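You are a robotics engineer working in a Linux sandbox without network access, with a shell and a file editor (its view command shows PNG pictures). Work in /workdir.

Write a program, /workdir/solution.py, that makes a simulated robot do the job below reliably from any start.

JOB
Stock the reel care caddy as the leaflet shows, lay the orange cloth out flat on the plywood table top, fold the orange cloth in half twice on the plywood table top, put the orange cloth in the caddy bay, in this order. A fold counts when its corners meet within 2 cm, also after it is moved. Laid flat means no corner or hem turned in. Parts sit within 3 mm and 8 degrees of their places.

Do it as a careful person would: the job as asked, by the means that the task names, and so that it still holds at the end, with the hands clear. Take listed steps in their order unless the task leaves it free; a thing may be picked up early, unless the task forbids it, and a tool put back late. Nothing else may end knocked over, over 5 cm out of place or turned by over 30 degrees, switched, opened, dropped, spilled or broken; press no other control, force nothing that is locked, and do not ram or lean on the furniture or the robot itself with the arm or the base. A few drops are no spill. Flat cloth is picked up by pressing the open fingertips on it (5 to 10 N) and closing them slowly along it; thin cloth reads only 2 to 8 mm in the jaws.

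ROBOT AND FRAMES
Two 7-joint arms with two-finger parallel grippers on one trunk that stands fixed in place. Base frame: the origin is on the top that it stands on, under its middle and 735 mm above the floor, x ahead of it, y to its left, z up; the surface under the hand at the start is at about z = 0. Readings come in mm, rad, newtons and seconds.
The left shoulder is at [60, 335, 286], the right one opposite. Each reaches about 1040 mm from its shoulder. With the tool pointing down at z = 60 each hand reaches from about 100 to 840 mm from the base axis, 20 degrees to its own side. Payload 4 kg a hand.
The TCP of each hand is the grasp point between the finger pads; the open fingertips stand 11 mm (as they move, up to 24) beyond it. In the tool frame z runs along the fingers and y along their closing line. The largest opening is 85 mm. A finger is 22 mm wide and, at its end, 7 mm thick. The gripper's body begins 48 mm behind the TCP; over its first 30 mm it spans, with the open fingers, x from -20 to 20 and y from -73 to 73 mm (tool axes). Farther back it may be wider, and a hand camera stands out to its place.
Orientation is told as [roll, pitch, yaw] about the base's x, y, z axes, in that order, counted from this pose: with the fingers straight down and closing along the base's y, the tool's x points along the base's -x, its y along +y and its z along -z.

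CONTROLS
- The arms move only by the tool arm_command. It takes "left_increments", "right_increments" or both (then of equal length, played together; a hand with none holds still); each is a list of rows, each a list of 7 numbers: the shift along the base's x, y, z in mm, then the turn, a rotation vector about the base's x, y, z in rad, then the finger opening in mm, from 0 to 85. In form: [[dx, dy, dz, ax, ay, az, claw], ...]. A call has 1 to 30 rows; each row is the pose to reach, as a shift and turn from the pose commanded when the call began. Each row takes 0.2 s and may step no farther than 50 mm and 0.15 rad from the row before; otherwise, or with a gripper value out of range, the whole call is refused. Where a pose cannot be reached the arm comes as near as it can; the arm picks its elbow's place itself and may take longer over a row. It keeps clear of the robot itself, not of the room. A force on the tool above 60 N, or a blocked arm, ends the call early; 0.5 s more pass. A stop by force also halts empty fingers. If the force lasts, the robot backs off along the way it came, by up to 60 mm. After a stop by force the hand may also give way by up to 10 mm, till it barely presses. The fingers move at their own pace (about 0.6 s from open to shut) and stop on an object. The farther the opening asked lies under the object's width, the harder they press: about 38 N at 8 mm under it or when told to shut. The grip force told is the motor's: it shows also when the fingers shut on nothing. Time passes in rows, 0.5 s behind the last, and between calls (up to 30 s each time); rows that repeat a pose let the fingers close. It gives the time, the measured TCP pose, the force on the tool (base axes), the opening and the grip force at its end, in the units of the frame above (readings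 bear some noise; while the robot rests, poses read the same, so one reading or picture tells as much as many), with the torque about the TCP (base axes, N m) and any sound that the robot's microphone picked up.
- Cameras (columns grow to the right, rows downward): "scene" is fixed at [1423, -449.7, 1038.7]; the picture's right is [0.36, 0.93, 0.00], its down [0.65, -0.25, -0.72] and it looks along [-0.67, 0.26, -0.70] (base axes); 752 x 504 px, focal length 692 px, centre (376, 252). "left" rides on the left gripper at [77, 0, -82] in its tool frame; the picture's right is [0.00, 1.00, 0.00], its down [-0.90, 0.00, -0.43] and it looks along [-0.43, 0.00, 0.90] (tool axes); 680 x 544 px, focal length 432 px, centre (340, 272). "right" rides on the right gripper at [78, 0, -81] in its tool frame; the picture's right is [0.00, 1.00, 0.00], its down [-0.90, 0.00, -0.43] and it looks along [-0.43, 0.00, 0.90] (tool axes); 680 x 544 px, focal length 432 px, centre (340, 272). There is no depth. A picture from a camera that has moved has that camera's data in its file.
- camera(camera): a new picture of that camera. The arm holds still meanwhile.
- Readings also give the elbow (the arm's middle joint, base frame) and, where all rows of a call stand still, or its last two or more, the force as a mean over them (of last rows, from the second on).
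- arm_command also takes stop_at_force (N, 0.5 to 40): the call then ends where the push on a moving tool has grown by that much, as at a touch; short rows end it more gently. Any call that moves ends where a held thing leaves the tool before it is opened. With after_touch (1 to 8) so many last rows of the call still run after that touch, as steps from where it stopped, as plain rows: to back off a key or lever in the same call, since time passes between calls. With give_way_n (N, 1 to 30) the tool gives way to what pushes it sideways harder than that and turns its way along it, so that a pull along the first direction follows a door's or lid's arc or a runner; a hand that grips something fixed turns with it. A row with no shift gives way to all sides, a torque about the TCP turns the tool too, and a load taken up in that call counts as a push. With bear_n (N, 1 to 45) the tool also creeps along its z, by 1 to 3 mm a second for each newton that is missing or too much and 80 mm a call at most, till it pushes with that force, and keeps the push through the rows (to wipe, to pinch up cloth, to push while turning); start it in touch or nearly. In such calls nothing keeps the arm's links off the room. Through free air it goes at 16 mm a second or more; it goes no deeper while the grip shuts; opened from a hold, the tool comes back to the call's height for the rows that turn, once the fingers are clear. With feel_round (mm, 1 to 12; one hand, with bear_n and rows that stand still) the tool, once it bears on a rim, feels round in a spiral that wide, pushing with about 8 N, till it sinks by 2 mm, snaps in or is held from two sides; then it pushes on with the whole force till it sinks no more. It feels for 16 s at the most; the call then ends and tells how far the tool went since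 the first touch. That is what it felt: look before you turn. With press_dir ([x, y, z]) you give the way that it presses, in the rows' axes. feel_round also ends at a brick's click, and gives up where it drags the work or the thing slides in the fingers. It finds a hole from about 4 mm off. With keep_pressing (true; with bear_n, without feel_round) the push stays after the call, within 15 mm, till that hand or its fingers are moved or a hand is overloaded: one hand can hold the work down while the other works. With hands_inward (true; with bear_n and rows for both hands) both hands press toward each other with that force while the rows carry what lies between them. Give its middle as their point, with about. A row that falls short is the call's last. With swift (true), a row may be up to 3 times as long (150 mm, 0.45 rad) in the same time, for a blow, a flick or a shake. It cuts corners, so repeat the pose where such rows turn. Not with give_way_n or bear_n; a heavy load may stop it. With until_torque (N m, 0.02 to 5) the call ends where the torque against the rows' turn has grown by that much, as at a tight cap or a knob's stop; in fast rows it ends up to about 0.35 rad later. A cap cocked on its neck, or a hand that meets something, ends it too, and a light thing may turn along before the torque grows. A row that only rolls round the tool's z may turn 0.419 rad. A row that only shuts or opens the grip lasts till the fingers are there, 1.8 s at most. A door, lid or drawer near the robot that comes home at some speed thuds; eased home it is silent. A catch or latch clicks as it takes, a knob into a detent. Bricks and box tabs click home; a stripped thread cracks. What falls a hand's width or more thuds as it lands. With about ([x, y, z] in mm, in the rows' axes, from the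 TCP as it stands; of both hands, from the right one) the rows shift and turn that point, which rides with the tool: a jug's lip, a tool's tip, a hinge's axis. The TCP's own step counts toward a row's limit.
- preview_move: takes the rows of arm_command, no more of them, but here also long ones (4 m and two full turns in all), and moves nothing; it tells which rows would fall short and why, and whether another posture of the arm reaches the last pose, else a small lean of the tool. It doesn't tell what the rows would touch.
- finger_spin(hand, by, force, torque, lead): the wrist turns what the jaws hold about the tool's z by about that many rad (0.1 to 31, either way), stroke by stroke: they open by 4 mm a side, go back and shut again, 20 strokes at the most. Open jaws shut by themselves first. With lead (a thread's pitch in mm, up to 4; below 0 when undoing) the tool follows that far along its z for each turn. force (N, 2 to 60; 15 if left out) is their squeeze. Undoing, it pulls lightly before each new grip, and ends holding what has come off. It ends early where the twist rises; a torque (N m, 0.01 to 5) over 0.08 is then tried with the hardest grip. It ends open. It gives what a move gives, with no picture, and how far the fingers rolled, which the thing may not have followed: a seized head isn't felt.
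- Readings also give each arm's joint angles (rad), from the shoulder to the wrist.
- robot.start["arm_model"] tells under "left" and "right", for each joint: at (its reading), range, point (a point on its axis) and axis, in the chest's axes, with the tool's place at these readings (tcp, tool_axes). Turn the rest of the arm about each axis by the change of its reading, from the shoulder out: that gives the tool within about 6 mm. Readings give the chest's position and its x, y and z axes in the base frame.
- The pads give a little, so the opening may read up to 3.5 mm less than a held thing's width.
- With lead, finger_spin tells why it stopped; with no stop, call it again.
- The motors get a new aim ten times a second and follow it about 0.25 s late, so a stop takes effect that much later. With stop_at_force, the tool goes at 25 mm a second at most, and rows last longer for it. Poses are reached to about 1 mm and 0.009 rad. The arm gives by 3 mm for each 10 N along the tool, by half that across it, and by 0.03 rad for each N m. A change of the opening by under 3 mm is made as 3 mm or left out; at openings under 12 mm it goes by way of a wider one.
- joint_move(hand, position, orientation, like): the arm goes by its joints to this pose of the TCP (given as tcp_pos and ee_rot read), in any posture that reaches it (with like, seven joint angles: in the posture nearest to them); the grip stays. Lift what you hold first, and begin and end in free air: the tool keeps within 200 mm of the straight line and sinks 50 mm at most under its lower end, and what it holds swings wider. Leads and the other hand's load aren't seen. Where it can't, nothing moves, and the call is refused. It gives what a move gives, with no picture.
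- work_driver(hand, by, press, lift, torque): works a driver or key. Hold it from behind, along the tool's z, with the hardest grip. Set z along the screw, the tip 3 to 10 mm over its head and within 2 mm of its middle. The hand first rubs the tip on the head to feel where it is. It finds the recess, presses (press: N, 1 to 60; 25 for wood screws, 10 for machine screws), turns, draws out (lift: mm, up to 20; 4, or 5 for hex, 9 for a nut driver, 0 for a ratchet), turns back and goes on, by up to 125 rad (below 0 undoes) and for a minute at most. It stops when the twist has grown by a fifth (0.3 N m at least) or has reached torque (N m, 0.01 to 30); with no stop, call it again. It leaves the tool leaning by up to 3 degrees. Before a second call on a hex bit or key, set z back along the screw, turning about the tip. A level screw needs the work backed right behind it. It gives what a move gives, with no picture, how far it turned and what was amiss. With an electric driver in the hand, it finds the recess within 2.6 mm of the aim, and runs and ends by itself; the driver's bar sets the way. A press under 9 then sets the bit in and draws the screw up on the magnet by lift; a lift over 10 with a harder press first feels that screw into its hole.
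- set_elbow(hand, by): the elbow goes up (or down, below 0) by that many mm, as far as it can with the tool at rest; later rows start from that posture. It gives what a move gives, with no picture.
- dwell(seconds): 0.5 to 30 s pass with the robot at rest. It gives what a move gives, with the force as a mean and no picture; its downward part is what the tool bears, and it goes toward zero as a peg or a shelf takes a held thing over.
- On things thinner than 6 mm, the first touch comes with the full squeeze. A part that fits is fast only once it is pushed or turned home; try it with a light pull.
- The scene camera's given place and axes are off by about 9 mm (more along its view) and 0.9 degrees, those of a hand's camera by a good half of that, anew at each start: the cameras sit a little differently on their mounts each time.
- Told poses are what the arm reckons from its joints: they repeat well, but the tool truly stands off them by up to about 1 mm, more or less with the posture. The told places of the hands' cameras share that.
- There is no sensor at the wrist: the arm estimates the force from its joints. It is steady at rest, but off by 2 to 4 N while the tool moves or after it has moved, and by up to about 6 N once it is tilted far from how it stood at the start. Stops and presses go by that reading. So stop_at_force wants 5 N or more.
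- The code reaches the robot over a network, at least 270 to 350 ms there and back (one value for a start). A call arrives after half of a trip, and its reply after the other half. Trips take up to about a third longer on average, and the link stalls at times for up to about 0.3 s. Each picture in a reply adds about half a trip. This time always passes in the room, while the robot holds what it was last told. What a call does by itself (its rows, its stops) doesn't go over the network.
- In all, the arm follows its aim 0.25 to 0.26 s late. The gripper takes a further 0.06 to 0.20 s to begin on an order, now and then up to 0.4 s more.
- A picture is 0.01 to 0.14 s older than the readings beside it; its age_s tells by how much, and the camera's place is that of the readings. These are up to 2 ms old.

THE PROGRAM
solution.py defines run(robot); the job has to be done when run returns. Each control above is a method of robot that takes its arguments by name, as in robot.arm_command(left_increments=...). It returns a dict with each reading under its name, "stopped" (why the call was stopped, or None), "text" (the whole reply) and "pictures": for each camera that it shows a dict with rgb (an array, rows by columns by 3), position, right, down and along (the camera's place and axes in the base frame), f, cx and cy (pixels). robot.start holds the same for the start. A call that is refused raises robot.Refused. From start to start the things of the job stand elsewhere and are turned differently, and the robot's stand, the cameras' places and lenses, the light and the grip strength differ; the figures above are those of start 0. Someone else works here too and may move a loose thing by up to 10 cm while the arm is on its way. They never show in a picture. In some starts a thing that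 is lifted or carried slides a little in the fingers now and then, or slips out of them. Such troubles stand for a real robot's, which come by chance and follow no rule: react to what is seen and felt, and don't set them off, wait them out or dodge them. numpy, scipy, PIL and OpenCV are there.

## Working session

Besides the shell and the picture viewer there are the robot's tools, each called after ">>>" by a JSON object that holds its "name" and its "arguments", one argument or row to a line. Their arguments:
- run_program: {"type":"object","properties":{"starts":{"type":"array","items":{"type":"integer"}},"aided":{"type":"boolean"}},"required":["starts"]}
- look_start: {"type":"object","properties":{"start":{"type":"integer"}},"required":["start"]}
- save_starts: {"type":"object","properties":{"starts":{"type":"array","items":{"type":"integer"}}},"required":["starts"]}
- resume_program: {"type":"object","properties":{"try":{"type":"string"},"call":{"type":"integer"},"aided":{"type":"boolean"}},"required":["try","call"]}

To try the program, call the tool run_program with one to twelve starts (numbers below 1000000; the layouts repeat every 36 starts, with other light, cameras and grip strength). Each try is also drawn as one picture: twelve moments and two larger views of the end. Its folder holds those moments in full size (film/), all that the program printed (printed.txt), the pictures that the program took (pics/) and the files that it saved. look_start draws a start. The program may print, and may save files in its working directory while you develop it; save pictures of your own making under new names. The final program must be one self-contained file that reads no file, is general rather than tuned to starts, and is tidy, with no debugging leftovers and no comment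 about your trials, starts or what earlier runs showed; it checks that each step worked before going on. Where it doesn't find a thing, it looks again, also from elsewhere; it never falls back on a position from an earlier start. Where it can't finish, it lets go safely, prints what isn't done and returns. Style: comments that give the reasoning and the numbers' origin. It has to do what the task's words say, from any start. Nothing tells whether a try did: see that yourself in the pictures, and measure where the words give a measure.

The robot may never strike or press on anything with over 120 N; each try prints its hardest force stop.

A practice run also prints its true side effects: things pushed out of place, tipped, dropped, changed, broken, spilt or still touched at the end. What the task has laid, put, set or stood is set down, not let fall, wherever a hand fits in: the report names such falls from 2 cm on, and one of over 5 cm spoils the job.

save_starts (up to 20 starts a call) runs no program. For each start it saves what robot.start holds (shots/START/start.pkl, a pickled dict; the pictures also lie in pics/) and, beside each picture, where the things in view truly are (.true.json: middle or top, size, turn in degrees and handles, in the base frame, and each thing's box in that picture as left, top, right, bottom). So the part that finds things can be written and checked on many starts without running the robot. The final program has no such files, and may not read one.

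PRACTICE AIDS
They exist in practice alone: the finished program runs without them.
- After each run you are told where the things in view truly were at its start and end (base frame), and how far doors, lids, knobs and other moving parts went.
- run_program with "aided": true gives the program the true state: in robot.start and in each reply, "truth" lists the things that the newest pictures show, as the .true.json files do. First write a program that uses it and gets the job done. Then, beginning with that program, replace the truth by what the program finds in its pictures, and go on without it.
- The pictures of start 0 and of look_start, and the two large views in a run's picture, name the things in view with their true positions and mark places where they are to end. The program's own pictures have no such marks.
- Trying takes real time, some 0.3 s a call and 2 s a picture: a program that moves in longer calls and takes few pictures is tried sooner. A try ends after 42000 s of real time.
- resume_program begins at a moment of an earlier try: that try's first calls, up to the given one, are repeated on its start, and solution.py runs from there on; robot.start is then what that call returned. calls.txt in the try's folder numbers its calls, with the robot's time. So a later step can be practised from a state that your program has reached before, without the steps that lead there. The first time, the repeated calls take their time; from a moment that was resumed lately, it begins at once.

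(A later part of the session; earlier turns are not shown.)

>>> {"name": "run_program", "arguments": {
  "starts": [0,9,13,17,22,31,15,24,28,6,11,19],
  "aided": true
}}

```text
start 0: the program ran to its end; ended at 1178 s after 452 calls; force stops 0; side effects: none; picture: runs/052_start0/film.png
truly, at the start (base frame, mm): grease jar middle [515.0, -77.0, 32.0], turned 42.0 degrees; polish jar middle [375.0, -77.0, 36.0], turned -42.0 degrees; cleaner bottle middle [445.0, -80.0, 52.0], turned 0.0 degrees; reel oil bottle middle [540.0, 8.0, 49.0], turned 57.0 degrees; swab tube middle [413.0, 6.0, 49.0], turned -19.0 degrees; wax stick middle [350.0, 3.0, 40.0], turned -57.0 degrees; graphite tube middle [477.0, 10.0, 46.0], turned 19.0 degrees; orange cloth middle [895.0, 69.0, 21.0], its own corners [[830.0, -16.0, 7.0], [904.0, 41.0, 1.0], [997.0, -5.0, 10.0], [840.0, 196.0, 1.0]], 29% lying open; plywood table top top [445.0, -2.0, 0.0], turned 0.0 degrees; caddy bay top [445.0, -28.0, 8.0], turned 0.0 degrees; caddy leaflet middle [418.0, 261.0, 133.0], turned 0.0 degrees; reel care caddy middle [445.0, -2.0, 14.0], turned 0.0 degrees
truly, at the end (base frame, mm): grease jar middle [338.0, 106.0, 32.0], turned 41.0 degrees; polish jar middle [386.0, 105.0, 36.0], turned -39.0 degrees; cleaner bottle middle [430.0, 106.0, 52.0], turned 0.0 degrees; reel oil bottle middle [470.0, 106.0, 49.0], turned 57.0 degrees; swab tube middle [505.0, 106.0, 49.0], turned -19.0 degrees; wax stick middle [536.0, 107.0, 40.0], turned -57.0 degrees; graphite tube middle [563.0, 107.0, 46.0], turned 20.0 degrees; orange cloth middle [747.0, -41.0, 7.0], its own corners [[887.0, -12.0, 8.0], [851.0, 100.0, 1.0], [650.0, 44.0, 4.0], [613.0, -136.0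, 20.0]], 57% lying open; plywood table top top [445.0, -2.0, 0.0], turned 0.0 degrees; caddy bay top [445.0, -28.0, 8.0], turned 0.0 degrees; caddy leaflet middle [419.0, 256.0, 133.0], turned -2.0 degrees

start 9: the program ran to its end; ended at 1199 s after 453 calls; force stops 0; side effects: none; picture: runs/052_start9/film.png
truly, at the start (base frame, mm): grease jar middle [515.0, -77.0, 32.0], turned 42.0 degrees; polish jar middle [375.0, -77.0, 36.0], turned -42.0 degrees; cleaner bottle middle [445.0, -80.0, 52.0], turned 0.0 degrees; reel oil bottle middle [540.0, 8.0, 49.0], turned 57.0 degrees; swab tube middle [413.0, 6.0, 49.0], turned -19.0 degrees; wax stick middle [350.0, 3.0, 40.0], turned -57.0 degrees; graphite tube middle [477.0, 10.0, 46.0], turned 19.0 degrees; orange cloth middle [849.0, 63.0, 20.0], its own corners [[785.0, -15.0, 12.0], [856.0, 33.0, 4.0], [890.0, 32.0, 3.0], [761.0, 161.0, 1.0]], 28% lying open; plywood table top top [445.0, -2.0, 0.0], turned 0.0 degrees; caddy bay top [445.0, -28.0, 8.0], turned 0.0 degrees; caddy leaflet middle [451.0, 268.0, 133.0], turned -1.0 degrees; reel care caddy middle [445.0, -2.0, 14.0], turned 0.0 degrees
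truly, at the end (base frame, mm): grease jar middle [340.0, 107.0, 32.0], turned 41.0 degrees; polish jar middle [387.0, 106.0, 36.0], turned -43.0 degrees; cleaner bottle middle [432.0, 105.0, 52.0], turned 0.0 degrees; reel oil bottle middle [471.0, 105.0, 49.0], turned 56.0 degrees; swab tube middle [507.0, 104.0, 49.0], turned -20.0 degrees; wax stick middle [538.0, 105.0, 40.0], turned -58.0 degrees; graphite tube middle [566.0, 104.0, 46.0], turned 17.0 degrees; orange cloth middle [439.0, -37.0, 19.0], its own corners [[520.0, -103.0, 13.0], [389.0, 10.0, 25.0], [535.0, -104.0, 9.0], [533.0, -100.0, 19.0]], 24% lying open; plywood table top top [445.0, -2.0, 0.0], turned 0.0 degrees; caddy bay top [446.0, -29.0, 8.0], turned -1.0 degrees; caddy leaflet middle [451.0, 268.0, 133.0], turned -1.0 degrees

start 13: the program ran to its end; ended at 1187 s after 452 calls; force stops 0; side effects: none; picture: runs/052_start13/film.png
truly, at the start (base frame, mm): grease jar middle [515.0, -77.0, 32.0], turned 42.0 degrees; polish jar middle [375.0, -77.0, 36.0], turned -42.0 degrees; cleaner bottle middle [445.0, -80.0, 52.0], turned 0.0 degrees; reel oil bottle middle [540.0, 8.0, 49.0], turned 57.0 degrees; swab tube middle [413.0, 6.0, 49.0], turned -19.0 degrees; wax stick middle [350.0, 3.0, 40.0], turned -57.0 degrees; graphite tube middle [477.0, 10.0, 46.0], turned 19.0 degrees; orange cloth middle [904.0, -7.0, 21.0], its own corners [[831.0, -73.0, 6.0], [920.0, -44.0, 2.0], [961.0, -86.0, 1.0], [839.0, 77.0, 1.0]], 23% lying open; plywood table top top [445.0, -2.0, 0.0], turned 0.0 degrees; caddy bay top [445.0, -28.0, 8.0], turned 0.0 degrees; caddy leaflet middle [459.0, 265.0, 133.0], turned -4.0 degrees; reel care caddy middle [445.0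, -2.0, 14.0], turned 0.0 degrees
truly, at the end (base frame, mm): grease jar middle [337.0, 106.0, 32.0], turned 42.0 degrees; polish jar middle [385.0, 106.0, 36.0], turned -42.0 degrees; cleaner bottle middle [429.0, 106.0, 52.0], turned 0.0 degrees; reel oil bottle middle [469.0, 106.0, 49.0], turned 57.0 degrees; swab tube middle [505.0, 106.0, 49.0], turned -19.0 degrees; wax stick middle [536.0, 106.0, 40.0], turned -57.0 degrees; graphite tube middle [564.0, 106.0, 46.0], turned 19.0 degrees; orange cloth middle [773.0, -34.0, 5.0], its own corners [[836.0, 72.0, 4.0], [647.0, 99.0, 1.0], [624.0, -190.0, 1.0], [910.0, -156.0, 27.0]], 83% lying open; plywood table top top [445.0, -2.0, 0.0], turned 0.0 degrees; caddy bay top [445.0, -28.0, 8.0], turned 0.0 degrees; caddy leaflet middle [459.0, 264.0, 133.0], turned -4.0 degrees

start 17: the program ran to its end; ended at 1164 s after 446 calls; force stops 0; side effects: none; picture: runs/052_start17/film.png
truly, at the start (base frame, mm): grease jar middle [515.0, -77.0, 32.0], turned 42.0 degrees; polish jar middle [375.0, -77.0, 36.0], turned -42.0 degrees; cleaner bottle middle [445.0, -80.0, 52.0], turned 0.0 degrees; reel oil bottle middle [540.0, 8.0, 49.0], turned 57.0 degrees; swab tube middle [413.0, 6.0, 49.0], turned -19.0 degrees; wax stick middle [350.0, 3.0, 40.0], turned -57.0 degrees; graphite tube middle [477.0, 10.0, 46.0], turned 19.0 degrees; orange cloth middle [885.0, -16.0, 20.0], its own corners [[817.0, -101.0, 1.0], [888.0, -43.0, 1.0], [982.0, -60.0, 44.0], [839.0, 119.0, 1.0]], 30% lying open; plywood table top top [445.0, -2.0, 0.0], turned 0.0 degrees; caddy bay top [445.0, -28.0, 8.0], turned 0.0 degrees; caddy leaflet middle [429.0, 280.0, 133.0], turned 2.0 degrees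; reel care caddy middle [445.0, -2.0, 14.0], turned 0.0 degrees
truly, at the end (base frame, mm): grease jar middle [338.0, 107.0, 32.0], turned 42.0 degrees; polish jar middle [386.0, 107.0, 36.0], turned -42.0 degrees; cleaner bottle middle [429.0, 107.0, 52.0], turned 0.0 degrees; reel oil bottle middle [469.0, 107.0, 49.0], turned 56.0 degrees; swab tube middle [505.0, 107.0, 49.0], turned -20.0 degrees; wax stick middle [536.0, 107.0, 40.0], turned -57.0 degrees; graphite tube middle [564.0, 106.0, 46.0], turned 18.0 degrees; orange cloth middle [782.0, -94.0, 6.0], its own corners [[930.0, -191.0, 2.0], [642.0, -235.0, 1.0], [680.0, -23.0, 2.0], [911.0, -6.0, 28.0]], 67% lying open; plywood table top top [445.0, -2.0, 0.0], turned 0.0 degrees; caddy bay top [445.0, -28.0, 8.0], turned 0.0 degrees; caddy leaflet middle [429.0, 280.0, 133.0], turned 2.0 degrees

start 22: the program ran to its end; ended at 1180 s after 443 calls; force stops 0; side effects: none; picture: runs/052_start22/film.png
truly, at the start (base frame, mm): grease jar middle [515.0, -77.0, 32.0], turned 42.0 degrees; polish jar middle [375.0, -77.0, 36.0], turned -42.0 degrees; cleaner bottle middle [445.0, -80.0, 52.0], turned 0.0 degrees; reel oil bottle middle [540.0, 8.0, 49.0], turned 57.0 degrees; swab tube middle [413.0, 6.0, 49.0], turned -19.0 degrees; wax stick middle [350.0, 3.0, 40.0], turned -57.0 degrees; graphite tube middle [477.0, 10.0, 46.0], turned 19.0 degrees; orange cloth middle [852.0, -14.0, 20.0], its own corners [[796.0, -104.0, 3.0], [863.0, -46.0, 2.0], [912.0, -45.0, 1.0], [766.0, 65.0, 1.0]], 26% lying open; plywood table top top [445.0, -2.0, 0.0], turned 0.0 degrees; caddy bay top [445.0, -28.0, 8.0], turned 0.0 degrees; caddy leaflet middle [442.0, 285.0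, 133.0], turned 0.0 degrees; reel care caddy middle [445.0, -2.0, 14.0], turned 0.0 degrees
truly, at the end (base frame, mm): grease jar middle [340.0, 104.0, 32.0], turned 41.0 degrees; polish jar middle [388.0, 103.0, 36.0], turned -42.0 degrees; cleaner bottle middle [431.0, 103.0, 52.0], turned -1.0 degrees; reel oil bottle middle [471.0, 102.0, 49.0], turned 56.0 degrees; swab tube middle [506.0, 102.0, 49.0], turned -13.0 degrees; wax stick middle [538.0, 102.0, 40.0], turned -58.0 degrees; graphite tube middle [566.0, 102.0, 46.0], turned 17.0 degrees; orange cloth middle [812.0, -149.0, 9.0], its own corners [[825.0, -230.0, 1.0], [755.0, -224.0, 15.0], [779.0, 49.0, 1.0], [811.0, -220.0, 5.0]], 32% lying open; plywood table top top [445.0, -2.0, 0.0], turned 0.0 degrees; caddy bay top [446.0, -31.0, 8.0], turned -1.0 degrees; caddy leaflet middle [441.0, 285.0, 133.0], turned 0.0 degrees

start 31: the program ran to its end; ended at 1169 s after 374 calls; force stops 4, the hardest at 76 N; side effects: none; picture: runs/052_start31/film.png
truly, at the start (base frame, mm): grease jar middle [274.0, -312.0, 32.0], turned -3.0 degrees; polish jar middle [175.0, -214.0, 36.0], turned -87.0 degrees; cleaner bottle middle [223.0, -265.0, 52.0], turned -45.0 degrees; reel oil bottle middle [352.0, -270.0, 49.0], turned 12.0 degrees; swab tube middle [261.0, -182.0, 49.0], turned -64.0 degrees; wax stick middle [214.0, -139.0, 40.0], turned -102.0 degrees; graphite tube middle [309.0, -224.0, 46.0], turned -26.0 degrees; orange cloth middle [617.0, -481.0, 22.0], its own corners [[520.0, -480.0, 7.0], [599.0, -493.0, 1.0], [615.0, -552.0, 10.0], [647.0, -352.0, 1.0]], 26% lying open; plywood table top top [278.0, -210.0, 0.0], turned -45.0 degrees; caddy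 bay top [260.0, -228.0, 8.0], turned -45.0 degrees; caddy leaflet middle [469.0, -18.0, 133.0], turned -40.0 degrees; reel care caddy middle [278.0, -210.0, 14.0], turned -45.0 degrees
truly, at the end (base frame, mm): grease jar middle [328.0, -184.0, 32.0], turned -46.0 degrees; polish jar middle [338.0, -231.0, 36.0], turned -120.0 degrees; cleaner bottle middle [346.0, -274.0, 52.0], turned -78.0 degrees; reel oil bottle middle [353.0, -313.0, 49.0], turned -25.0 degrees; swab tube middle [360.0, -347.0, 49.0], turned -91.0 degrees; wax stick middle [367.0, -378.0, 40.0], turned -135.0 degrees; graphite tube middle [372.0, -405.0, 46.0], turned -67.0 degrees; orange cloth middle [585.0, -597.0, 12.0], its own corners [[522.0, -488.0, 4.0], [551.0, -626.0, 3.0], [545.0, -497.0, 1.0], [727.0, -617.0, 3.0]], 30% lying open; plywood table top top [278.0, -210.0, 0.0], turned -45.0 degrees; caddy bay top [218.0, -316.0, 8.0], turned -79.0 degrees

start 15: the program ran to its end; ended at 1165 s after 428 calls; force stops 0; side effects: none; picture: runs/052_start15/film.png
truly, at the start (base frame, mm): grease jar middle [310.0, -206.0, 32.0], turned -3.0 degrees; polish jar middle [211.0, -107.0, 36.0], turned -87.0 degrees; cleaner bottle middle [258.0, -159.0, 52.0], turned -45.0 degrees; reel oil bottle middle [388.0, -164.0, 49.0], turned 12.0 degrees; swab tube middle [296.0, -76.0, 49.0], turned -64.0 degrees; wax stick middle [250.0, -33.0, 40.0], turned -102.0 degrees; graphite tube middle [344.0, -118.0, 46.0], turned -26.0 degrees; orange cloth middle [617.0, -402.0, 21.0], its own corners [[527.0, -444.0, 5.0], [609.0, -433.0, 1.0], [697.0, -499.0, 40.0], [618.0, -274.0, 1.0]], 30% lying open; plywood table top top [313.0, -104.0, 0.0],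 turned -45.0 degrees; caddy bay top [295.0, -122.0, 8.0], turned -45.0 degrees; caddy leaflet middle [472.0, 108.0, 133.0], turned -42.0 degrees; reel care caddy middle [313.0, -104.0, 14.0], turned -45.0 degrees
truly, at the end (base frame, mm): grease jar middle [315.0, 48.0, 32.0], turned -3.0 degrees; polish jar middle [349.0, 14.0, 36.0], turned -87.0 degrees; cleaner bottle middle [380.0, -17.0, 52.0], turned -45.0 degrees; reel oil bottle middle [408.0, -45.0, 49.0], turned 12.0 degrees; swab tube middle [433.0, -70.0, 49.0], turned -64.0 degrees; wax stick middle [455.0, -92.0, 40.0], turned -102.0 degrees; graphite tube middle [475.0, -112.0, 46.0], turned -27.0 degrees; orange cloth middle [616.0, -360.0, 9.0], its own corners [[658.0, -443.0, 14.0], [627.0, -437.0, 13.0], [595.0, -197.0, 7.0], [594.0, -440.0, 6.0]], 41% lying open; plywood table top top [313.0, -104.0, 0.0], turned -45.0 degrees; caddy bay top [295.0, -123.0, 8.0], turned -45.0 degrees

start 24: the program ran to its end; ended at 1162 s after 449 calls; force stops 0; side effects: none; picture: runs/052_start24/film.png
truly, at the start (base frame, mm): grease jar middle [465.0, -77.0, 32.0], turned 42.0 degrees; polish jar middle [325.0, -77.0, 36.0], turned -42.0 degrees; cleaner bottle middle [395.0, -80.0, 52.0], turned 0.0 degrees; reel oil bottle middle [490.0, 8.0, 49.0], turned 57.0 degrees; swab tube middle [363.0, 6.0, 49.0], turned -19.0 degrees; wax stick middle [300.0, 3.0, 40.0], turned -57.0 degrees; graphite tube middle [427.0, 10.0, 46.0], turned 19.0 degrees; orange cloth middle [845.0, 69.0, 23.0], its own corners [[796.0, -14.0, 8.0], [857.0, 46.0, 1.0], [923.0, 28.0, 1.0], [770.0, 147.0, 1.0]], 23% lying open; plywood table top top [395.0, -2.0, 0.0], turned 0.0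 degrees; caddy bay top [395.0, -28.0, 8.0], turned 0.0 degrees; caddy leaflet middle [401.0, 266.0, 133.0], turned 0.0 degrees; reel care caddy middle [395.0, -2.0, 14.0], turned 0.0 degrees
truly, at the end (base frame, mm): grease jar middle [287.0, 105.0, 32.0], turned 42.0 degrees; polish jar middle [335.0, 106.0, 36.0], turned -42.0 degrees; cleaner bottle middle [379.0, 106.0, 52.0], turned 0.0 degrees; reel oil bottle middle [419.0, 105.0, 49.0], turned 57.0 degrees; swab tube middle [455.0, 105.0, 49.0], turned -19.0 degrees; wax stick middle [487.0, 106.0, 40.0], turned -57.0 degrees; graphite tube middle [514.0, 105.0, 46.0], turned 19.0 degrees; orange cloth middle [770.0, -92.0, 3.0], its own corners [[940.0, -227.0, 1.0], [668.0, -223.0, 1.0], [605.0, 38.0, 1.0], [875.0, 58.0, 11.0]], 89% lying open; plywood table top top [395.0, -2.0, 0.0], turned 0.0 degrees; caddy bay top [395.0, -28.0, 8.0], turned 0.0 degrees; caddy leaflet middle [400.0, 264.0, 133.0], turned 0.0 degrees

start 28: the program ran to its end; ended at 1455 s after 574 calls; force stops 0; side effects: none; picture: runs/052_start28/film.png
truly, at the start (base frame, mm): grease jar middle [515.0, -77.0, 32.0], turned 42.0 degrees; polish jar middle [375.0, -77.0, 36.0], turned -42.0 degrees; cleaner bottle middle [445.0, -80.0, 52.0], turned 0.0 degrees; reel oil bottle middle [540.0, 8.0, 49.0], turned 57.0 degrees; swab tube middle [413.0, 6.0, 49.0], turned -19.0 degrees; wax stick middle [350.0, 3.0, 40.0], turned -57.0 degrees; graphite tube middle [477.0, 10.0, 46.0], turned 19.0 degrees; orange cloth middle [878.0, 74.0, 22.0], its own corners [[831.0, -13.0, 7.0], [898.0, 46.0, 2.0], [954.0, 10.0, 1.0], [810.0, 163.0, 1.0]], 22% lying open; plywood table top top [445.0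, -2.0, 0.0], turned 0.0 degrees; caddy bay top [445.0, -28.0, 8.0], turned 0.0 degrees; caddy leaflet middle [461.0, 257.0, 133.0], turned 0.0 degrees; reel care caddy middle [445.0, -2.0, 14.0], turned 0.0 degrees
truly, at the end (base frame, mm): grease jar middle [341.0, 105.0, 32.0], turned 40.0 degrees; polish jar middle [389.0, 103.0, 36.0], turned -44.0 degrees; cleaner bottle middle [433.0, 102.0, 52.0], turned -2.0 degrees; reel oil bottle middle [473.0, 101.0, 49.0], turned 55.0 degrees; swab tube middle [507.0, 101.0, 49.0], turned -21.0 degrees; wax stick middle [540.0, 99.0, 40.0], turned -59.0 degrees; graphite tube middle [566.0, 99.0, 46.0], turned 18.0 degrees; orange cloth middle [452.0, -30.0, 14.0], its own corners [[530.0, 44.0, 9.0], [524.0, 33.0, 23.0], [522.0, 47.0, 19.0], [528.0, 37.0, 19.0]], 25% lying open; plywood table top top [445.0, -2.0, 0.0], turned 0.0 degrees; caddy bay top [445.0, -32.0, 8.0], turned -2.0 degrees; caddy leaflet middle [461.0, 257.0, 133.0], turned 0.0 degrees

start 6: the program ran to its end; ended at 1195 s after 439 calls; force stops 0; side effects: none; picture: runs/052_start6/film.png
truly, at the start (base frame, mm): grease jar middle [515.0, -77.0, 32.0], turned 42.0 degrees; polish jar middle [375.0, -77.0, 36.0], turned -42.0 degrees; cleaner bottle middle [445.0, -80.0, 52.0], turned 0.0 degrees; reel oil bottle middle [540.0, 8.0, 49.0], turned 57.0 degrees; swab tube middle [413.0, 6.0, 49.0], turned -19.0 degrees; wax stick middle [350.0, 3.0, 40.0], turned -57.0 degrees; graphite tube middle [477.0, 10.0, 46.0], turned 19.0 degrees; orange cloth middle [926.0, 34.0, 25.0], its own corners [[885.0, -52.0, 20.0], [950.0, -12.0, 3.0], [981.0, -16.0, 15.0], [807.0, 85.0, 1.0]], 24% lying open; plywood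 table top top [445.0, -2.0, 0.0], turned 0.0 degrees; caddy bay top [445.0, -28.0, 8.0], turned 0.0 degrees; caddy leaflet middle [471.0, 262.0, 133.0], turned -5.0 degrees; reel care caddy middle [445.0, -2.0, 14.0], turned 0.0 degrees
truly, at the end (base frame, mm): grease jar middle [338.0, 106.0, 32.0], turned 42.0 degrees; polish jar middle [385.0, 105.0, 36.0], turned -42.0 degrees; cleaner bottle middle [430.0, 105.0, 52.0], turned 0.0 degrees; reel oil bottle middle [469.0, 106.0, 49.0], turned 57.0 degrees; swab tube middle [505.0, 106.0, 49.0], turned -19.0 degrees; wax stick middle [537.0, 106.0, 40.0], turned -57.0 degrees; graphite tube middle [564.0, 105.0, 46.0], turned 18.0 degrees; orange cloth middle [783.0, -64.0, 3.0], its own corners [[635.0, -225.0, 5.0], [910.0, -169.0, 18.0], [927.0, 64.0, 1.0], [640.0, 61.0, 1.0]], 92% lying open; plywood table top top [445.0, -2.0, 0.0], turned 0.0 degrees; caddy bay top [445.0, -28.0, 8.0], turned 0.0 degrees; caddy leaflet middle [469.0, 265.0, 133.0], turned -4.0 degrees

start 11: the program ran to its end; ended at 1172 s after 442 calls; force stops 0; side effects: none; picture: runs/052_start11/film.png
truly, at the start (base frame, mm): grease jar middle [515.0, -77.0, 32.0], turned 42.0 degrees; polish jar middle [375.0, -77.0, 36.0], turned -42.0 degrees; cleaner bottle middle [445.0, -80.0, 52.0], turned 0.0 degrees; reel oil bottle middle [540.0, 8.0, 49.0], turned 57.0 degrees; swab tube middle [413.0, 6.0, 49.0], turned -19.0 degrees; wax stick middle [350.0, 3.0, 40.0], turned -57.0 degrees; graphite tube middle [477.0, 10.0, 46.0], turned 19.0 degrees; orange cloth middle [876.0, 31.0, 21.0], its own corners [[833.0, -64.0, 2.0], [873.0, 13.0, 1.0], [1004.0, 14.0, 37.0], [777.0, 134.0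, 1.0]], 31% lying open; plywood table top top [445.0, -2.0, 0.0], turned 0.0 degrees; caddy bay top [445.0, -28.0, 8.0], turned 0.0 degrees; caddy leaflet middle [455.0, 267.0, 133.0], turned 1.0 degrees; reel care caddy middle [445.0, -2.0, 14.0], turned 0.0 degrees
truly, at the end (base frame, mm): grease jar middle [337.0, 106.0, 32.0], turned 42.0 degrees; polish jar middle [387.0, 106.0, 36.0], turned -42.0 degrees; cleaner bottle middle [430.0, 105.0, 52.0], turned 0.0 degrees; reel oil bottle middle [470.0, 106.0, 49.0], turned 56.0 degrees; swab tube middle [505.0, 106.0, 49.0], turned -19.0 degrees; wax stick middle [537.0, 106.0, 40.0], turned -57.0 degrees; graphite tube middle [565.0, 105.0, 46.0], turned 17.0 degrees; orange cloth middle [784.0, -141.0, 4.0], its own corners [[666.0, 44.0, 3.0], [632.0, -234.0, 27.0], [882.0, -259.0, 1.0], [970.0, -42.0, 1.0]], 87% lying open; plywood table top top [445.0, -2.0, 0.0], turned 0.0 degrees; caddy bay top [445.0, -28.0, 8.0], turned 0.0 degrees; caddy leaflet middle [455.0, 267.0, 133.0], turned 1.0 degrees

start 19: the program ran to its end; ended at 1354 s after 505 calls; force stops 0; side effects: none; picture: runs/052_start19/film.png
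truly, at the start (base frame, mm): grease jar middle [310.0, -206.0, 32.0], turned -3.0 degrees; polish jar middle [211.0, -107.0, 36.0], turned -87.0 degrees; cleaner bottle middle [258.0, -159.0, 52.0], turned -45.0 degrees; reel oil bottle middle [388.0, -164.0, 49.0], turned 12.0 degrees; swab tube middle [296.0, -76.0, 49.0], turned -64.0 degrees; wax stick middle [250.0, -33.0, 40.0], turned -102.0 degrees; graphite tube middle [344.0, -118.0, 46.0], turned -26.0 degrees; orange cloth middle [654.0, -341.0, 21.0], its own corners [[554.0, -349.0, 8.0], [643.0, -370.0, 1.0], [678.0, -453.0, 28.0], [704.0, -238.0, 1.0]], 26% lying open; plywood table top top [313.0, -104.0, 0.0], turned -45.0 degrees; caddy bay top [295.0, -122.0, 8.0], turned -45.0 degrees; caddy leaflet middle [514.0, 56.0, 133.0], turned -47.0 degrees; reel care caddy middle [313.0, -104.0, 14.0], turned -45.0 degrees
truly, at the end (base frame, mm): grease jar middle [318.0, 49.0, 32.0], turned -4.0 degrees; polish jar middle [352.0, 14.0, 36.0], turned -81.0 degrees; cleaner bottle middle [382.0, -17.0, 52.0], turned -45.0 degrees; reel oil bottle middle [410.0, -46.0, 49.0], turned 11.0 degrees; swab tube middle [434.0, -71.0, 49.0], turned -65.0 degrees; wax stick middle [456.0, -94.0, 40.0], turned -103.0 degrees; graphite tube middle [476.0, -114.0, 46.0], turned -27.0 degrees; orange cloth middle [293.0, -123.0, 18.0], its own corners [[408.0, -126.0, 11.0], [336.0, -161.0, 9.0], [398.0, -132.0, 16.0], [402.0, -131.0, 12.0]], 25% lying open; plywood table top top [313.0, -104.0, 0.0], turned -45.0 degrees; caddy bay top [297.0, -122.0, 8.0], turned -46.0 degrees
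```

```bash
cd /workdir; cat dev/evs.py; python3 dev/evs.py '052_start*' | cut -c1-420
```

```text
import sys,json,glob,numpy as np
def gaps(o): o=np.array(o); D=np.linalg.norm(o[:,None]-o,axis=2); return sorted(int(D[i,j]) for i in range(4) for j in range(i))
def show(d):
    print('==',d[14:]); line=[]
    for l in open(d+'/log.txt'):
        s=None
        if l.startswith('EV '):
            e=json.loads(l[3:]); k=e['kind']; s='%d#%d %s'%(e['t'],e['n'],k); o=e.get('own')
            if k=='look':
                s='#%d %.2f'%(e['n'],e['open'] if o else e['area'])
                if '-v' in sys.argv and o: o=np.array(o); s+=' a%.2f %s z%s'%(e['area'],[int(np.linalg.norm(o[i]-o[i-1])) for i in range(4)],o[:,2].astype(int).tolist())
            elif k=='tidied': s+=' %s'%e['says']+(' %s z%s'%(gaps(o)[:4],np.array(o)[:,2].astype(int).tolist()) if o else '')
            elif k=='folded': s+=' %s ex%s'%(e['ok'],np.round(e['excess']).astype(int).tolist())+(' GAPS%s'%gaps(o)[:2 if e['L']>200 else 6] if o else '')
            elif k=='landed': s+=' w%s'%e['w']+(' gaps%s'%gaps(o)[:2] if o else '')
            elif k=='stowed': s+=' %s'%e['ok']
            elif 'ok' in e: s+=' %s'%e['ok']
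        elif l.startswith('NOTE'): s=l.rstrip().replace('array','').replace('np.float64','').replace('  ',' ')[5:190] if '-v' in sys.argv else (l.split()[1] if l.split()[1] in('spread','sweep','slid','drag','slip','clamped') else None)
        elif 'Trouble' in l[:25] or 'Error' in l[:25] or 'REFUSED' in l or ('STOP' in l and 'changed by as much as was asked;' not in l) or 'TXT' in l: s='!!'+(l.split()[0]+' '+l[max(l.find('STOP'),l.find('TXT')):] if l.startswith('  #') and 'REFUSED' not in l else l).strip()[:150]
        if s: line.append(s)
    print(('\n' if '-v' in sys.argv else ' | ').join(line))
for a in sys.argv[1:]:
    if a[0]!='-':
        for d in sorted(glob.glob('/workdir/runs/'+a),key=lambda d:int(d.split('start')[-1])): show(d)
== 052_start0
75#32 surveyed | 304#134 stocked | #136 0.29 | 309#136 tidied False [93, 104, 167, 167] z[7, 1, 10, 1] | spread | #155 0.56 | 359#155 tidied False [86, 219, 221, 240] z[32, 8, 1, 1] | spread | #174 0.81 | 410#174 tidied False [168, 283, 292, 306] z[6, 4, 1, 2] | spread | #193 0.77 | 460#193 tidied False [193, 264, 266, 271] z[6, 5, 1, 4] | spread | #213 0.79 | 516#213 tidied False [205, 231, 291, 292] z[3, 5, 1, 5] |
== 052_start6
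77#32 surveyed | 316#138 stocked | #140 0.24 | 321#140 tidied False [33, 78, 102, 158] z[20, 3, 15, 1] | spread | #159 0.55 | 374#159 tidied False [138, 199, 211, 251] z[8, 2, 1, 1] | spread | #179 0.69 | 450#179 tidied False [198, 205, 220, 289] z[2, 2, 1, 2] | spread | #198 0.83 | 503#198 tidied False [265, 272, 276, 289] z[18, 14, 1, 1] | spread | #216 0.90 | 552#216 tidied False [252, 267, 277, 281] z[1, 14, 1, 1
== 052_start9
75#32 surveyed | !!#107 STOP: stopped in row 2 (right hand): it sank and bears again, or is held from two sides; the commanded pose is now t | !!#141 STOP: stopped in row 2 (right hand): it sank and bears again, or is held from two sides; the commanded pose is now t | 329#146 stocked | #148 0.28 | 334#148 tidied False [34, 86, 115, 159] z[12, 4, 3, 1] | spread | #161 0.38 | clamped | clamped | clamped | clamped | dra
== 052_start11
76#32 surveyed | 315#138 stocked | #140 0.31 | 320#140 tidied False [86, 135, 154, 191] z[2, 1, 37, 1] | spread | #159 0.50 | 370#159 tidied False [101, 199, 205, 225] z[22, 1, 1, 1] | spread | #179 0.77 | 424#179 tidied False [175, 248, 259, 305] z[19, 1, 1, 1] | spread | #197 0.93 | 474#197 tidied False [249, 282, 310, 312] z[2, 1, 1, 1] | spread | #217 0.94 | 530#217 tidied False [251, 296, 298, 304] z[1, 1, 1, 1]
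== 052_start13
77#32 surveyed | 314#134 stocked | #136 0.23 | 319#136 tidied False [58, 93, 130, 145] z[6, 2, 1, 1] | spread | #156 0.31 | 377#156 tidied False [83, 113, 153, 158] z[12, 1, 7, 1] | spread | #173 0.33 | clamped | clamped | clamped | clamped | drag | #197 0.30 | 479#197 tidied False [46, 64, 97, 177] z[32, 5, 16, 1] | spread | #224 0.31 | 547#224 tidied False [93, 93, 104, 180] z[1, 5, 12, 6] | spread | !!#238 TXT: le
== 052_start15
82#35 surveyed | !!#144 STOP: stopped in row 2 (right hand): it sank and bears again, or is held from two sides; the commanded pose is now t | 341#149 stocked | #151 0.30 | 346#151 tidied False [82, 116, 159, 182] z[5, 1, 40, 1] | spread | #173 0.46 | 407#173 tidied False [41, 173, 207, 280] z[1, 1, 10, 5] | spread | #193 0.47 | 458#193 tidied False [83, 173, 187, 224] z[1, 1, 6, 1] | spread | #214 0.44 | 519#214 tid
== 052_start17
74#32 surveyed | !!#135 STOP: stopped in row 2 (right hand): it sank and bears again, or is held from two sides; the commanded pose is now t | 309#140 stocked | #142 0.30 | 313#142 tidied False [91, 104, 169, 175] z[1, 1, 44, 1] | spread | #154 0.35 | clamped | clamped | clamped | clamped | drag | #169 0.33 | 388#169 tidied False [112, 119, 170, 205] z[1, 7, 1, 1] | spread | #188 0.72 | 435#188 tidied False [121, 261
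== 052_start19
78#32 surveyed | 420#170 stocked | #172 0.26 | 425#172 tidied False [91, 94, 145, 163] z[8, 1, 28, 1] | spread | #192 0.38 | 482#192 tidied False [91, 135, 209, 232] z[1, 1, 19, 2] | spread | #212 0.72 | 543#212 tidied False [249, 251, 260, 308] z[14, 14, 1, 8] | spread | #232 0.94 | sweep | #238 0.96 | 614#238 tidied False [271, 276, 306, 308] z[6, 1, 1, 1] | spread | #256 0.95 | sweep | #262 0.96 | 680#262 tidied F
== 052_start22
76#32 surveyed | 338#144 stocked | #146 0.26 | 343#146 tidied False [49, 88, 130, 147] z[3, 2, 1, 1] | spread | #167 0.47 | 409#167 tidied False [119, 179, 266, 275] z[1, 1, 1, 6] | spread | #186 0.43 | 464#186 tidied False [37, 215, 224, 257] z[1, 1, 1, 17] | spread | #205 0.70 | 515#205 tidied False [144, 221, 296, 310] z[1, 1, 9, 4] | spread | #225 0.71 | 567#225 tidied False [145, 215, 288, 312] z[1, 1, 8, 3] | s
== 052_start24
75#32 surveyed | 304#134 stocked | #136 0.23 | 309#136 tidied False [68, 85, 133, 133] z[8, 1, 1, 1] | spread | #156 0.44 | 366#156 tidied False [119, 163, 216, 244] z[30, 6, 4, 1] | spread | #179 0.59 | 424#179 tidied False [171, 205, 212, 250] z[1, 4, 11, 1] | spread | #200 0.94 | 480#200 tidied False [279, 302, 305, 305] z[16, 3, 7, 1] | spread | #219 0.86 | 529#219 tidied False [211, 270, 298, 312] z[14, 2, 1, 1]
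== 052_start28
75#32 surveyed | !!#85 STOP: stopped in row 2 (right hand): the held thing left the tool; the commanded pose is now the measured one | !!#158 STOP: stopped in row 2 (right hand): it sank and bears again, or is held from two sides; the commanded pose is now t | 383#167 stocked | #170 0.22 | 390#170 tidied False [66, 89, 125, 146] z[7, 2, 1, 1] | spread | #190 0.43 | 444#190 tidied False [98, 136, 216, 226] z[9, 7, 6, 
== 052_start31
78#32 surveyed | 330#141 stocked | #143 0.26 | 335#143 tidied False [61, 80, 119, 148] z[7, 1, 10, 1] | spread | #155 0.33 | clamped | clamped | clamped | clamped | drag | #170 0.32 | 409#170 tidied False [27, 130, 144, 224] z[5, 3, 1, 1] | spread | !!#171 STOP: stopped in row 21 (left hand): the force on the tool passed its limit at 73 N (the readings are from after the | !!#177 STOP: stopped in row 19 (left hand): 
```

```bash
cd /workdir; cat > dev/ev2.py <<'E'
"""compact story of each run"""
import sys,json,glob,numpy as np
def gaps(o): o=np.array(o); D=np.linalg.norm(o[:,None]-o,axis=2); return sorted(int(D[i,j]) for i in range(4) for j in range(i))
def show(d):
    line=[d[14:]+':']
    for l in open(d+'/log.txt'):
        s=None
        if l.startswith('EV '):
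            e=json.loads(l[3:]); k=e['kind']; o=e.get('own')
            if k=='look': s='%d'%(100*(e['open'] if o else e['area']))+('#%d'%e['n'] if '-n' in sys.argv else '')
            elif k=='tidied': s='FLAT@%d#%d'%(e['t'],e['n']) if e['says'] else None
            elif k=='folded': s='[%s %s%s]'%('ok' if e['ok'] else 'BAD',np.round(e['excess']).astype(int).tolist(),' G%s'%gaps(o)[:2] if o and e['L']>200 else ' G%s'%gaps(o)[-1] if o else '')
            elif k in('stocked','done','timeup','stockfail'): s='%s@%d'%(k,e['t'])
            elif 'ok' in e: s='%s%s#%d'%(k,'+' if e['ok'] else '-',e['n'])
        elif l.startswith('NOTE'):
            w=l.split()
            s={'sweep':'w','slid':'sl','drag':'DRAG'}.get(w[1])
            if w[1]=='laid': s='F' if w[3]=='True' else 's'
            if w[1]=='pinch' and w[2]=='False': s='MISS'
            if w[1]=='stretch' and '-s' in sys.argv: s='(%s)'%w[2]
        elif 'Trouble' in l[:25] or 'Error' in l[:25] or 'REFUSED' in l or 'passed its limit' in l or 'blocked' in l: s='!!'+l.split()[0]
        elif 'left the tool' in l: s='slip'
        if s: line.append(s)
    print(' '.join(line).replace(', ',','))
for a in sys.argv[1:]:
    if a[0]!='-':
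        for d in sorted(glob.glob('/workdir/runs/'+a),key=lambda d:int(d.split('start')[-1])): show(d)
E
python3 dev/ev2.py '052_start*' -s; echo; python3 dev/ev2.py '051_start*'
```

```text
052_start0: stocked@304 28 (169) (188) s 56 (215) s 81 (150) (149) s 77 (176) (176) s 79 (215) s 93 (200) s 91 (223) s 84 (221) F 85 (219) s 93 (235) s 97 w 97 FLAT@840#330 !!#351 52 [BAD [8,0,17,1,1] G[19,20]] fold1-#355 52 (237) s 40 (193) (206) s 49 (202) s 47 (161) (164) s 56 timeup@1169
052_start6: stocked@316 24 (157) (157) s 55 (195) (217) s 69 (201) s 83 (202) s 90 (186) s 91 slip MISS s 93 (236) F 31 (188) (187) s 55 (169) (170) s 85 (226) s 77 (127) 75 DRAG s 33 (319) s 36 (155) (153) s 65 (217) s 81 (190) (189) s 81 (215) s 92 timeup@1190
052_start9: stocked@329 28 (146) 38 DRAG s 44 (280) s 72 (218) s 80 (205) s 88 (199) s 83 (202) s 84 (230) F 84 (212) s 96 w 98 (216) F 85 (156) (153) s 67 (188) (189) s 74 (216) s 96 FLAT@1016#384 50 [ok [6,1,-1,3,-2] G[12,17]] fold1+#409 sl 49 26 [ok [-1,-4,5,5,6] G23] fold2+#428 sl 25 24 [BAD [-12,-26,46,-42,0] G185] stowed-#450 24 timeup@1194
052_start11: stocked@315 31 (159) (161) s 50 (198) s 77 (218) s 93 (226) s 94 (203) s 87 (219) F 73 (198) (239) s 78 slip (266) s 41 (207) s 76 (186) (186) s 79 (207) s 80 (184) (183) s 92 (201) s 96 (216) s 97 w 98 (203) F 82 (244) s 87 timeup@1167
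052_start13: stocked@314 23 (178) (175) s 31 (125) 33 DRAG s 30 (395) s 31 (160) (178) s 65 (218) s 93 (235) s 94 FLAT@769#303 sl 96 50 [BAD [8,-19,12,10,-1] G[23,46]] fold1-#341 50 (219) s 49 slip (396) s 40 DRAG s 49 (185) s 57 (193) (212) s 75 (219) s 83 timeup@1182
052_start15: stocked@341 30 (193) (305) s 46 (193) s 47 (160) (162) s 44 (194) s 91 (217) s 99 FLAT@624#252 sl 98 sl 97 51 [ok [7,4,5,-1,-1] G[5,8]] fold1+#289 sl 51 27 [ok [7,-1,0,2,3] G12] fold2+#310 sl 27 27 [BAD [2,5,23,3,1] G21] stowed-#333 27 DRAG s 41 (93) 41 DRAG s 38 (95) 38 DRAG s 33 (182) (180) s 41 timeup@1161
052_start17: stocked@309 30 (139) 35 DRAG s 33 (202) s 72 (203) s 88 (214) s 92 (178) (180) s 93 (219) F 83 (213) s 94 w 99 (217) s 88 (232) s 90 (183) (182) F 67 (122) 69 DRAG s 46 (207) s 92 (195) (195) s 94 (203) s 90 (206) F 67 timeup@1159
052_start19: stocked@420 26 (179) (183) s 38 (167) (164) s 72 (217) s 94 w 96 (218) s 95 w 96 (216) s 96 w 97 (226) F 83 (224) s 95 (211) s 88 (212) s 88 (219) F 82 (216) s 99 FLAT@1050#393 sl 96 50 [ok [2,-5,1,0,2] G[7,64]] fold1+#429 sl 50 sl 50 27 [ok [6,4,3,3,3] G65] fold2+#459 sl 27 27 sl 25 sl 26 25 [BAD [-3,-19,1,14,6] G80] stowed-#501 25 timeup@1347
052_start22: stocked@338 26 (194) (241) s 47 (367) s 43 (150) (149) s 70 (162) (165) s 71 (224) s 73 (219) s 96 FLAT@668#261 51 [BAD [26,1,5,3,-1] G[28,37]] fold1-#285 51 (207) s 51 (394) s 41 (202) s 43 (182) (184) s 91 (217) s 92 (224) s 93 (200) F 78 (130) 79 DRAG s 32 timeup@1175
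052_start24: stocked@304 23 (155) (153) s 44 (162) (165) s 59 (192) (235) s 94 (198) s 86 (217) s 91 (173) (174) F 79 (252) s 89 (218) s 89 (209) s 86 (232) F 83 (202) s 89 (196) s 91 (188) s 91 (218) F 84 (219) s 94 w w 97 w 93 (204) s 89 timeup@1157
052_start28: slip stocked@383 22 (189) (197) s 43 (231) s 95 w 96 FLAT@518#220 51 [BAD [22,2,5,-1,2] G[34,36]] fold1-#245 51 (218) s 50 (223) s 54 (217) s 93 (201) s 93 (245) s 80 (210) s 93 w w 95 (207) F 83 slip (267) s 37 (188) (197) s 88 (212) s 94 w w 97 w 98 FLAT@1192#469 51 [ok [5,1,12,0,2] G[8,19]] fold1+#500 sl 51 sl 50 27 [ok [6,3,5,2,-3] G16] fold2+#543 sl 27 25 [ok [6,2,5,-6,-1] G18] stowed+#572 done@1449
052_start31: stocked@330 26 (141) 33 DRAG s 32 !!#171 !!#177 MISS s 28 !!#180 !!#186 MISS s 30 MISS DRAG s 30 MISS s 30 MISS DRAG s 30 MISS s 30 MISS DRAG s 30 slip MISS DRAG s 30 MISS DRAG s 30 slip MISS DRAG s 30 MISS DRAG s 30 slip MISS DRAG s 30 MISS DRAG s 30 MISS s 30 MISS DRAG s 30 MISS DRAG s 30 MISS DRAG s 30 MISS s 30 timeup@1166

051_start0: slip !!raise !!<run_path>.Trouble: stockfail@460 28 s 53 s 84 s 96 FLAT@617#241 50 [ok [2,2,3,1,-1] G[3,19]] fold1+#262 sl 51 sl 49 25 [ok [5,-2,3,9,-1] G12] fold2+#286 sl 26 26 sl 26 26 stowed-#317 26 !!#321 !!#322 !!#323 MISS s 26 s 36 !!#356 !!#358 s 36 s 53 timeup@1028
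051_start2: stocked@304 25 s 48 s 67 s 84 s 97 FLAT@513#208 51 [ok [2,-3,4,3,1] G[4,16]] fold1+#226 sl 50 sl 50 26 [ok [6,5,4,2,-3] G16] fold2+#251 sl 26 26 [ok [6,-1,1,2,-1] G19] stowed+#274 done@699
051_start3: slip stocked@369 24 !!#REFUSED s 27 MISS s 27 s 51 s 96 w 97 F 80 s 93 s 97 w 98 FLAT@790#310 51 [ok [7,2,6,1,1] G[3,20]] fold1+#330 sl 51 26 [ok [7,2,3,4,-2] G11] fold2+#347 sl 26 25 [ok [1,1,0,-8,-4] G16] stowed+#370 done@963
051_start9: stocked@296 28 s 43 !!#165 s 40 s 43 s 87 s 82 s 91 F 93 s 88 s 92 s 95 w w 97 F 78 s 98 FLAT@922#332 51 [ok [3,1,8,3,-1] G[6,24]] fold1+#349 sl 50 sl 50 26 [ok [6,1,3,5,-2] G22] fold2+#378 sl 27 26 [ok [6,-9,4,0,-2] G21] stowed+#401 done@1114
051_start10: stocked@319 24 !!#151 s 73 s 95 s 96 FLAT@491#198 sl 95 51 [ok [-1,1,9,-3,-4] G[3,4]] fold1+#225 sl 51 sl 51 sl 50 26 [ok [7,8,6,-1,-3] G4] fold2+#258 sl 27 26 [ok [8,-3,6,7,-1] G9] stowed+#282 done@724
051_start13: stocked@311 23 s 28 s 55 s 45 s 71 s 93 s 87 s 80 s 90 F 70 s 97 FLAT@835#306 51 [ok [5,2,8,1,2] G[6,8]] fold1+#323 sl 51 sl 51 26 [ok [4,4,4,4,-1] G11] fold2+#354 sl 27 27 sl 27 26 [ok [1,-2,4,4,-2] G12] stowed+#389 done@1060
051_start15: stocked@320 30 s 45 s 91 s 97 FLAT@475#191 sl 97 sl 97 51 [ok [2,-1,3,2,2] G[9,37]] fold1+#223 sl 51 sl 51 26 [ok [6,1,-1,-4,0] G37] fold2+#252 sl 26 26 sl 26 26 stowed-#283 26 DRAG s 28 s 45 s 95 w 99 F 83 s 97 w 97 FLAT@1034#371 sl 97 52 [ok [7,1,4,1,0] G[3,6]] fold1+#396 sl 51 26 [ok [6,0,1,6,0] G18] fold2+#416 sl 26 26 [BAD [-9,7,44,0,28] G23] stowed-#438 26 timeup@1256
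051_start17: stocked@322 30 s 52 s 95 FLAT@427#181 !!#189 48 [ok [1,-17,3,-1,2] G[6,24]] fold1+#199 sl 48 sl 48 26 [ok [0,-2,11,6,-2] G20] fold2+#224 sl 26 27 [ok [-1,-1,2,-7,7] G28] stowed+#247 done@614
051_start22: stocked@319 26 s 83 s 50 s 73 s 73 MISS s 74 s 97 w 99 F 84 s 97 w 97 F 84 s 86 s 44 MISS s 46 s 65 s 83 s 94 timeup@1027
051_start24: stocked@315 23 s 43 s 54 s 85 s 87 s 85 F 60 s 84 s 84 MISS s 84 F 80 s 90 s 96 w 97 FLAT@911#342 51 [ok [4,2,15,1,1] G[11,24]] fold1+#359 sl 51 sl 51 sl 51 sl 51 26 [ok [4,5,1,-1,2] G23] fold2+#403 sl 26 27 [ok [10,1,-1,4,3] G31] stowed+#426 done@1126
051_start28: stocked@321 22 s 26 s 39 s 86 s 93 s 94 F 74 s 93 s 91 s 86 F 79 s 95 FLAT@876#327 48 [BAD [9,10,9,-26,2] G[12,25]] fold1-#344 48 s 46 s 94 w w 97 w 97 timeup@1072
051_start31: stocked@330 26 !!#REFUSED s 45 s 42 s 38 slip !!#210 !!#211 s 41 s 65 s 98 w 98 FLAT@740#267 52 [ok [10,1,3,0,2] G[7,19]] fold1+#285 sl 53 sl 53 sl 52 26 [ok [6,6,3,2,3] G17] fold2+#318 sl 27 26 [ok [2,10,8,-3,1] G17] stowed+#339 done@938
```

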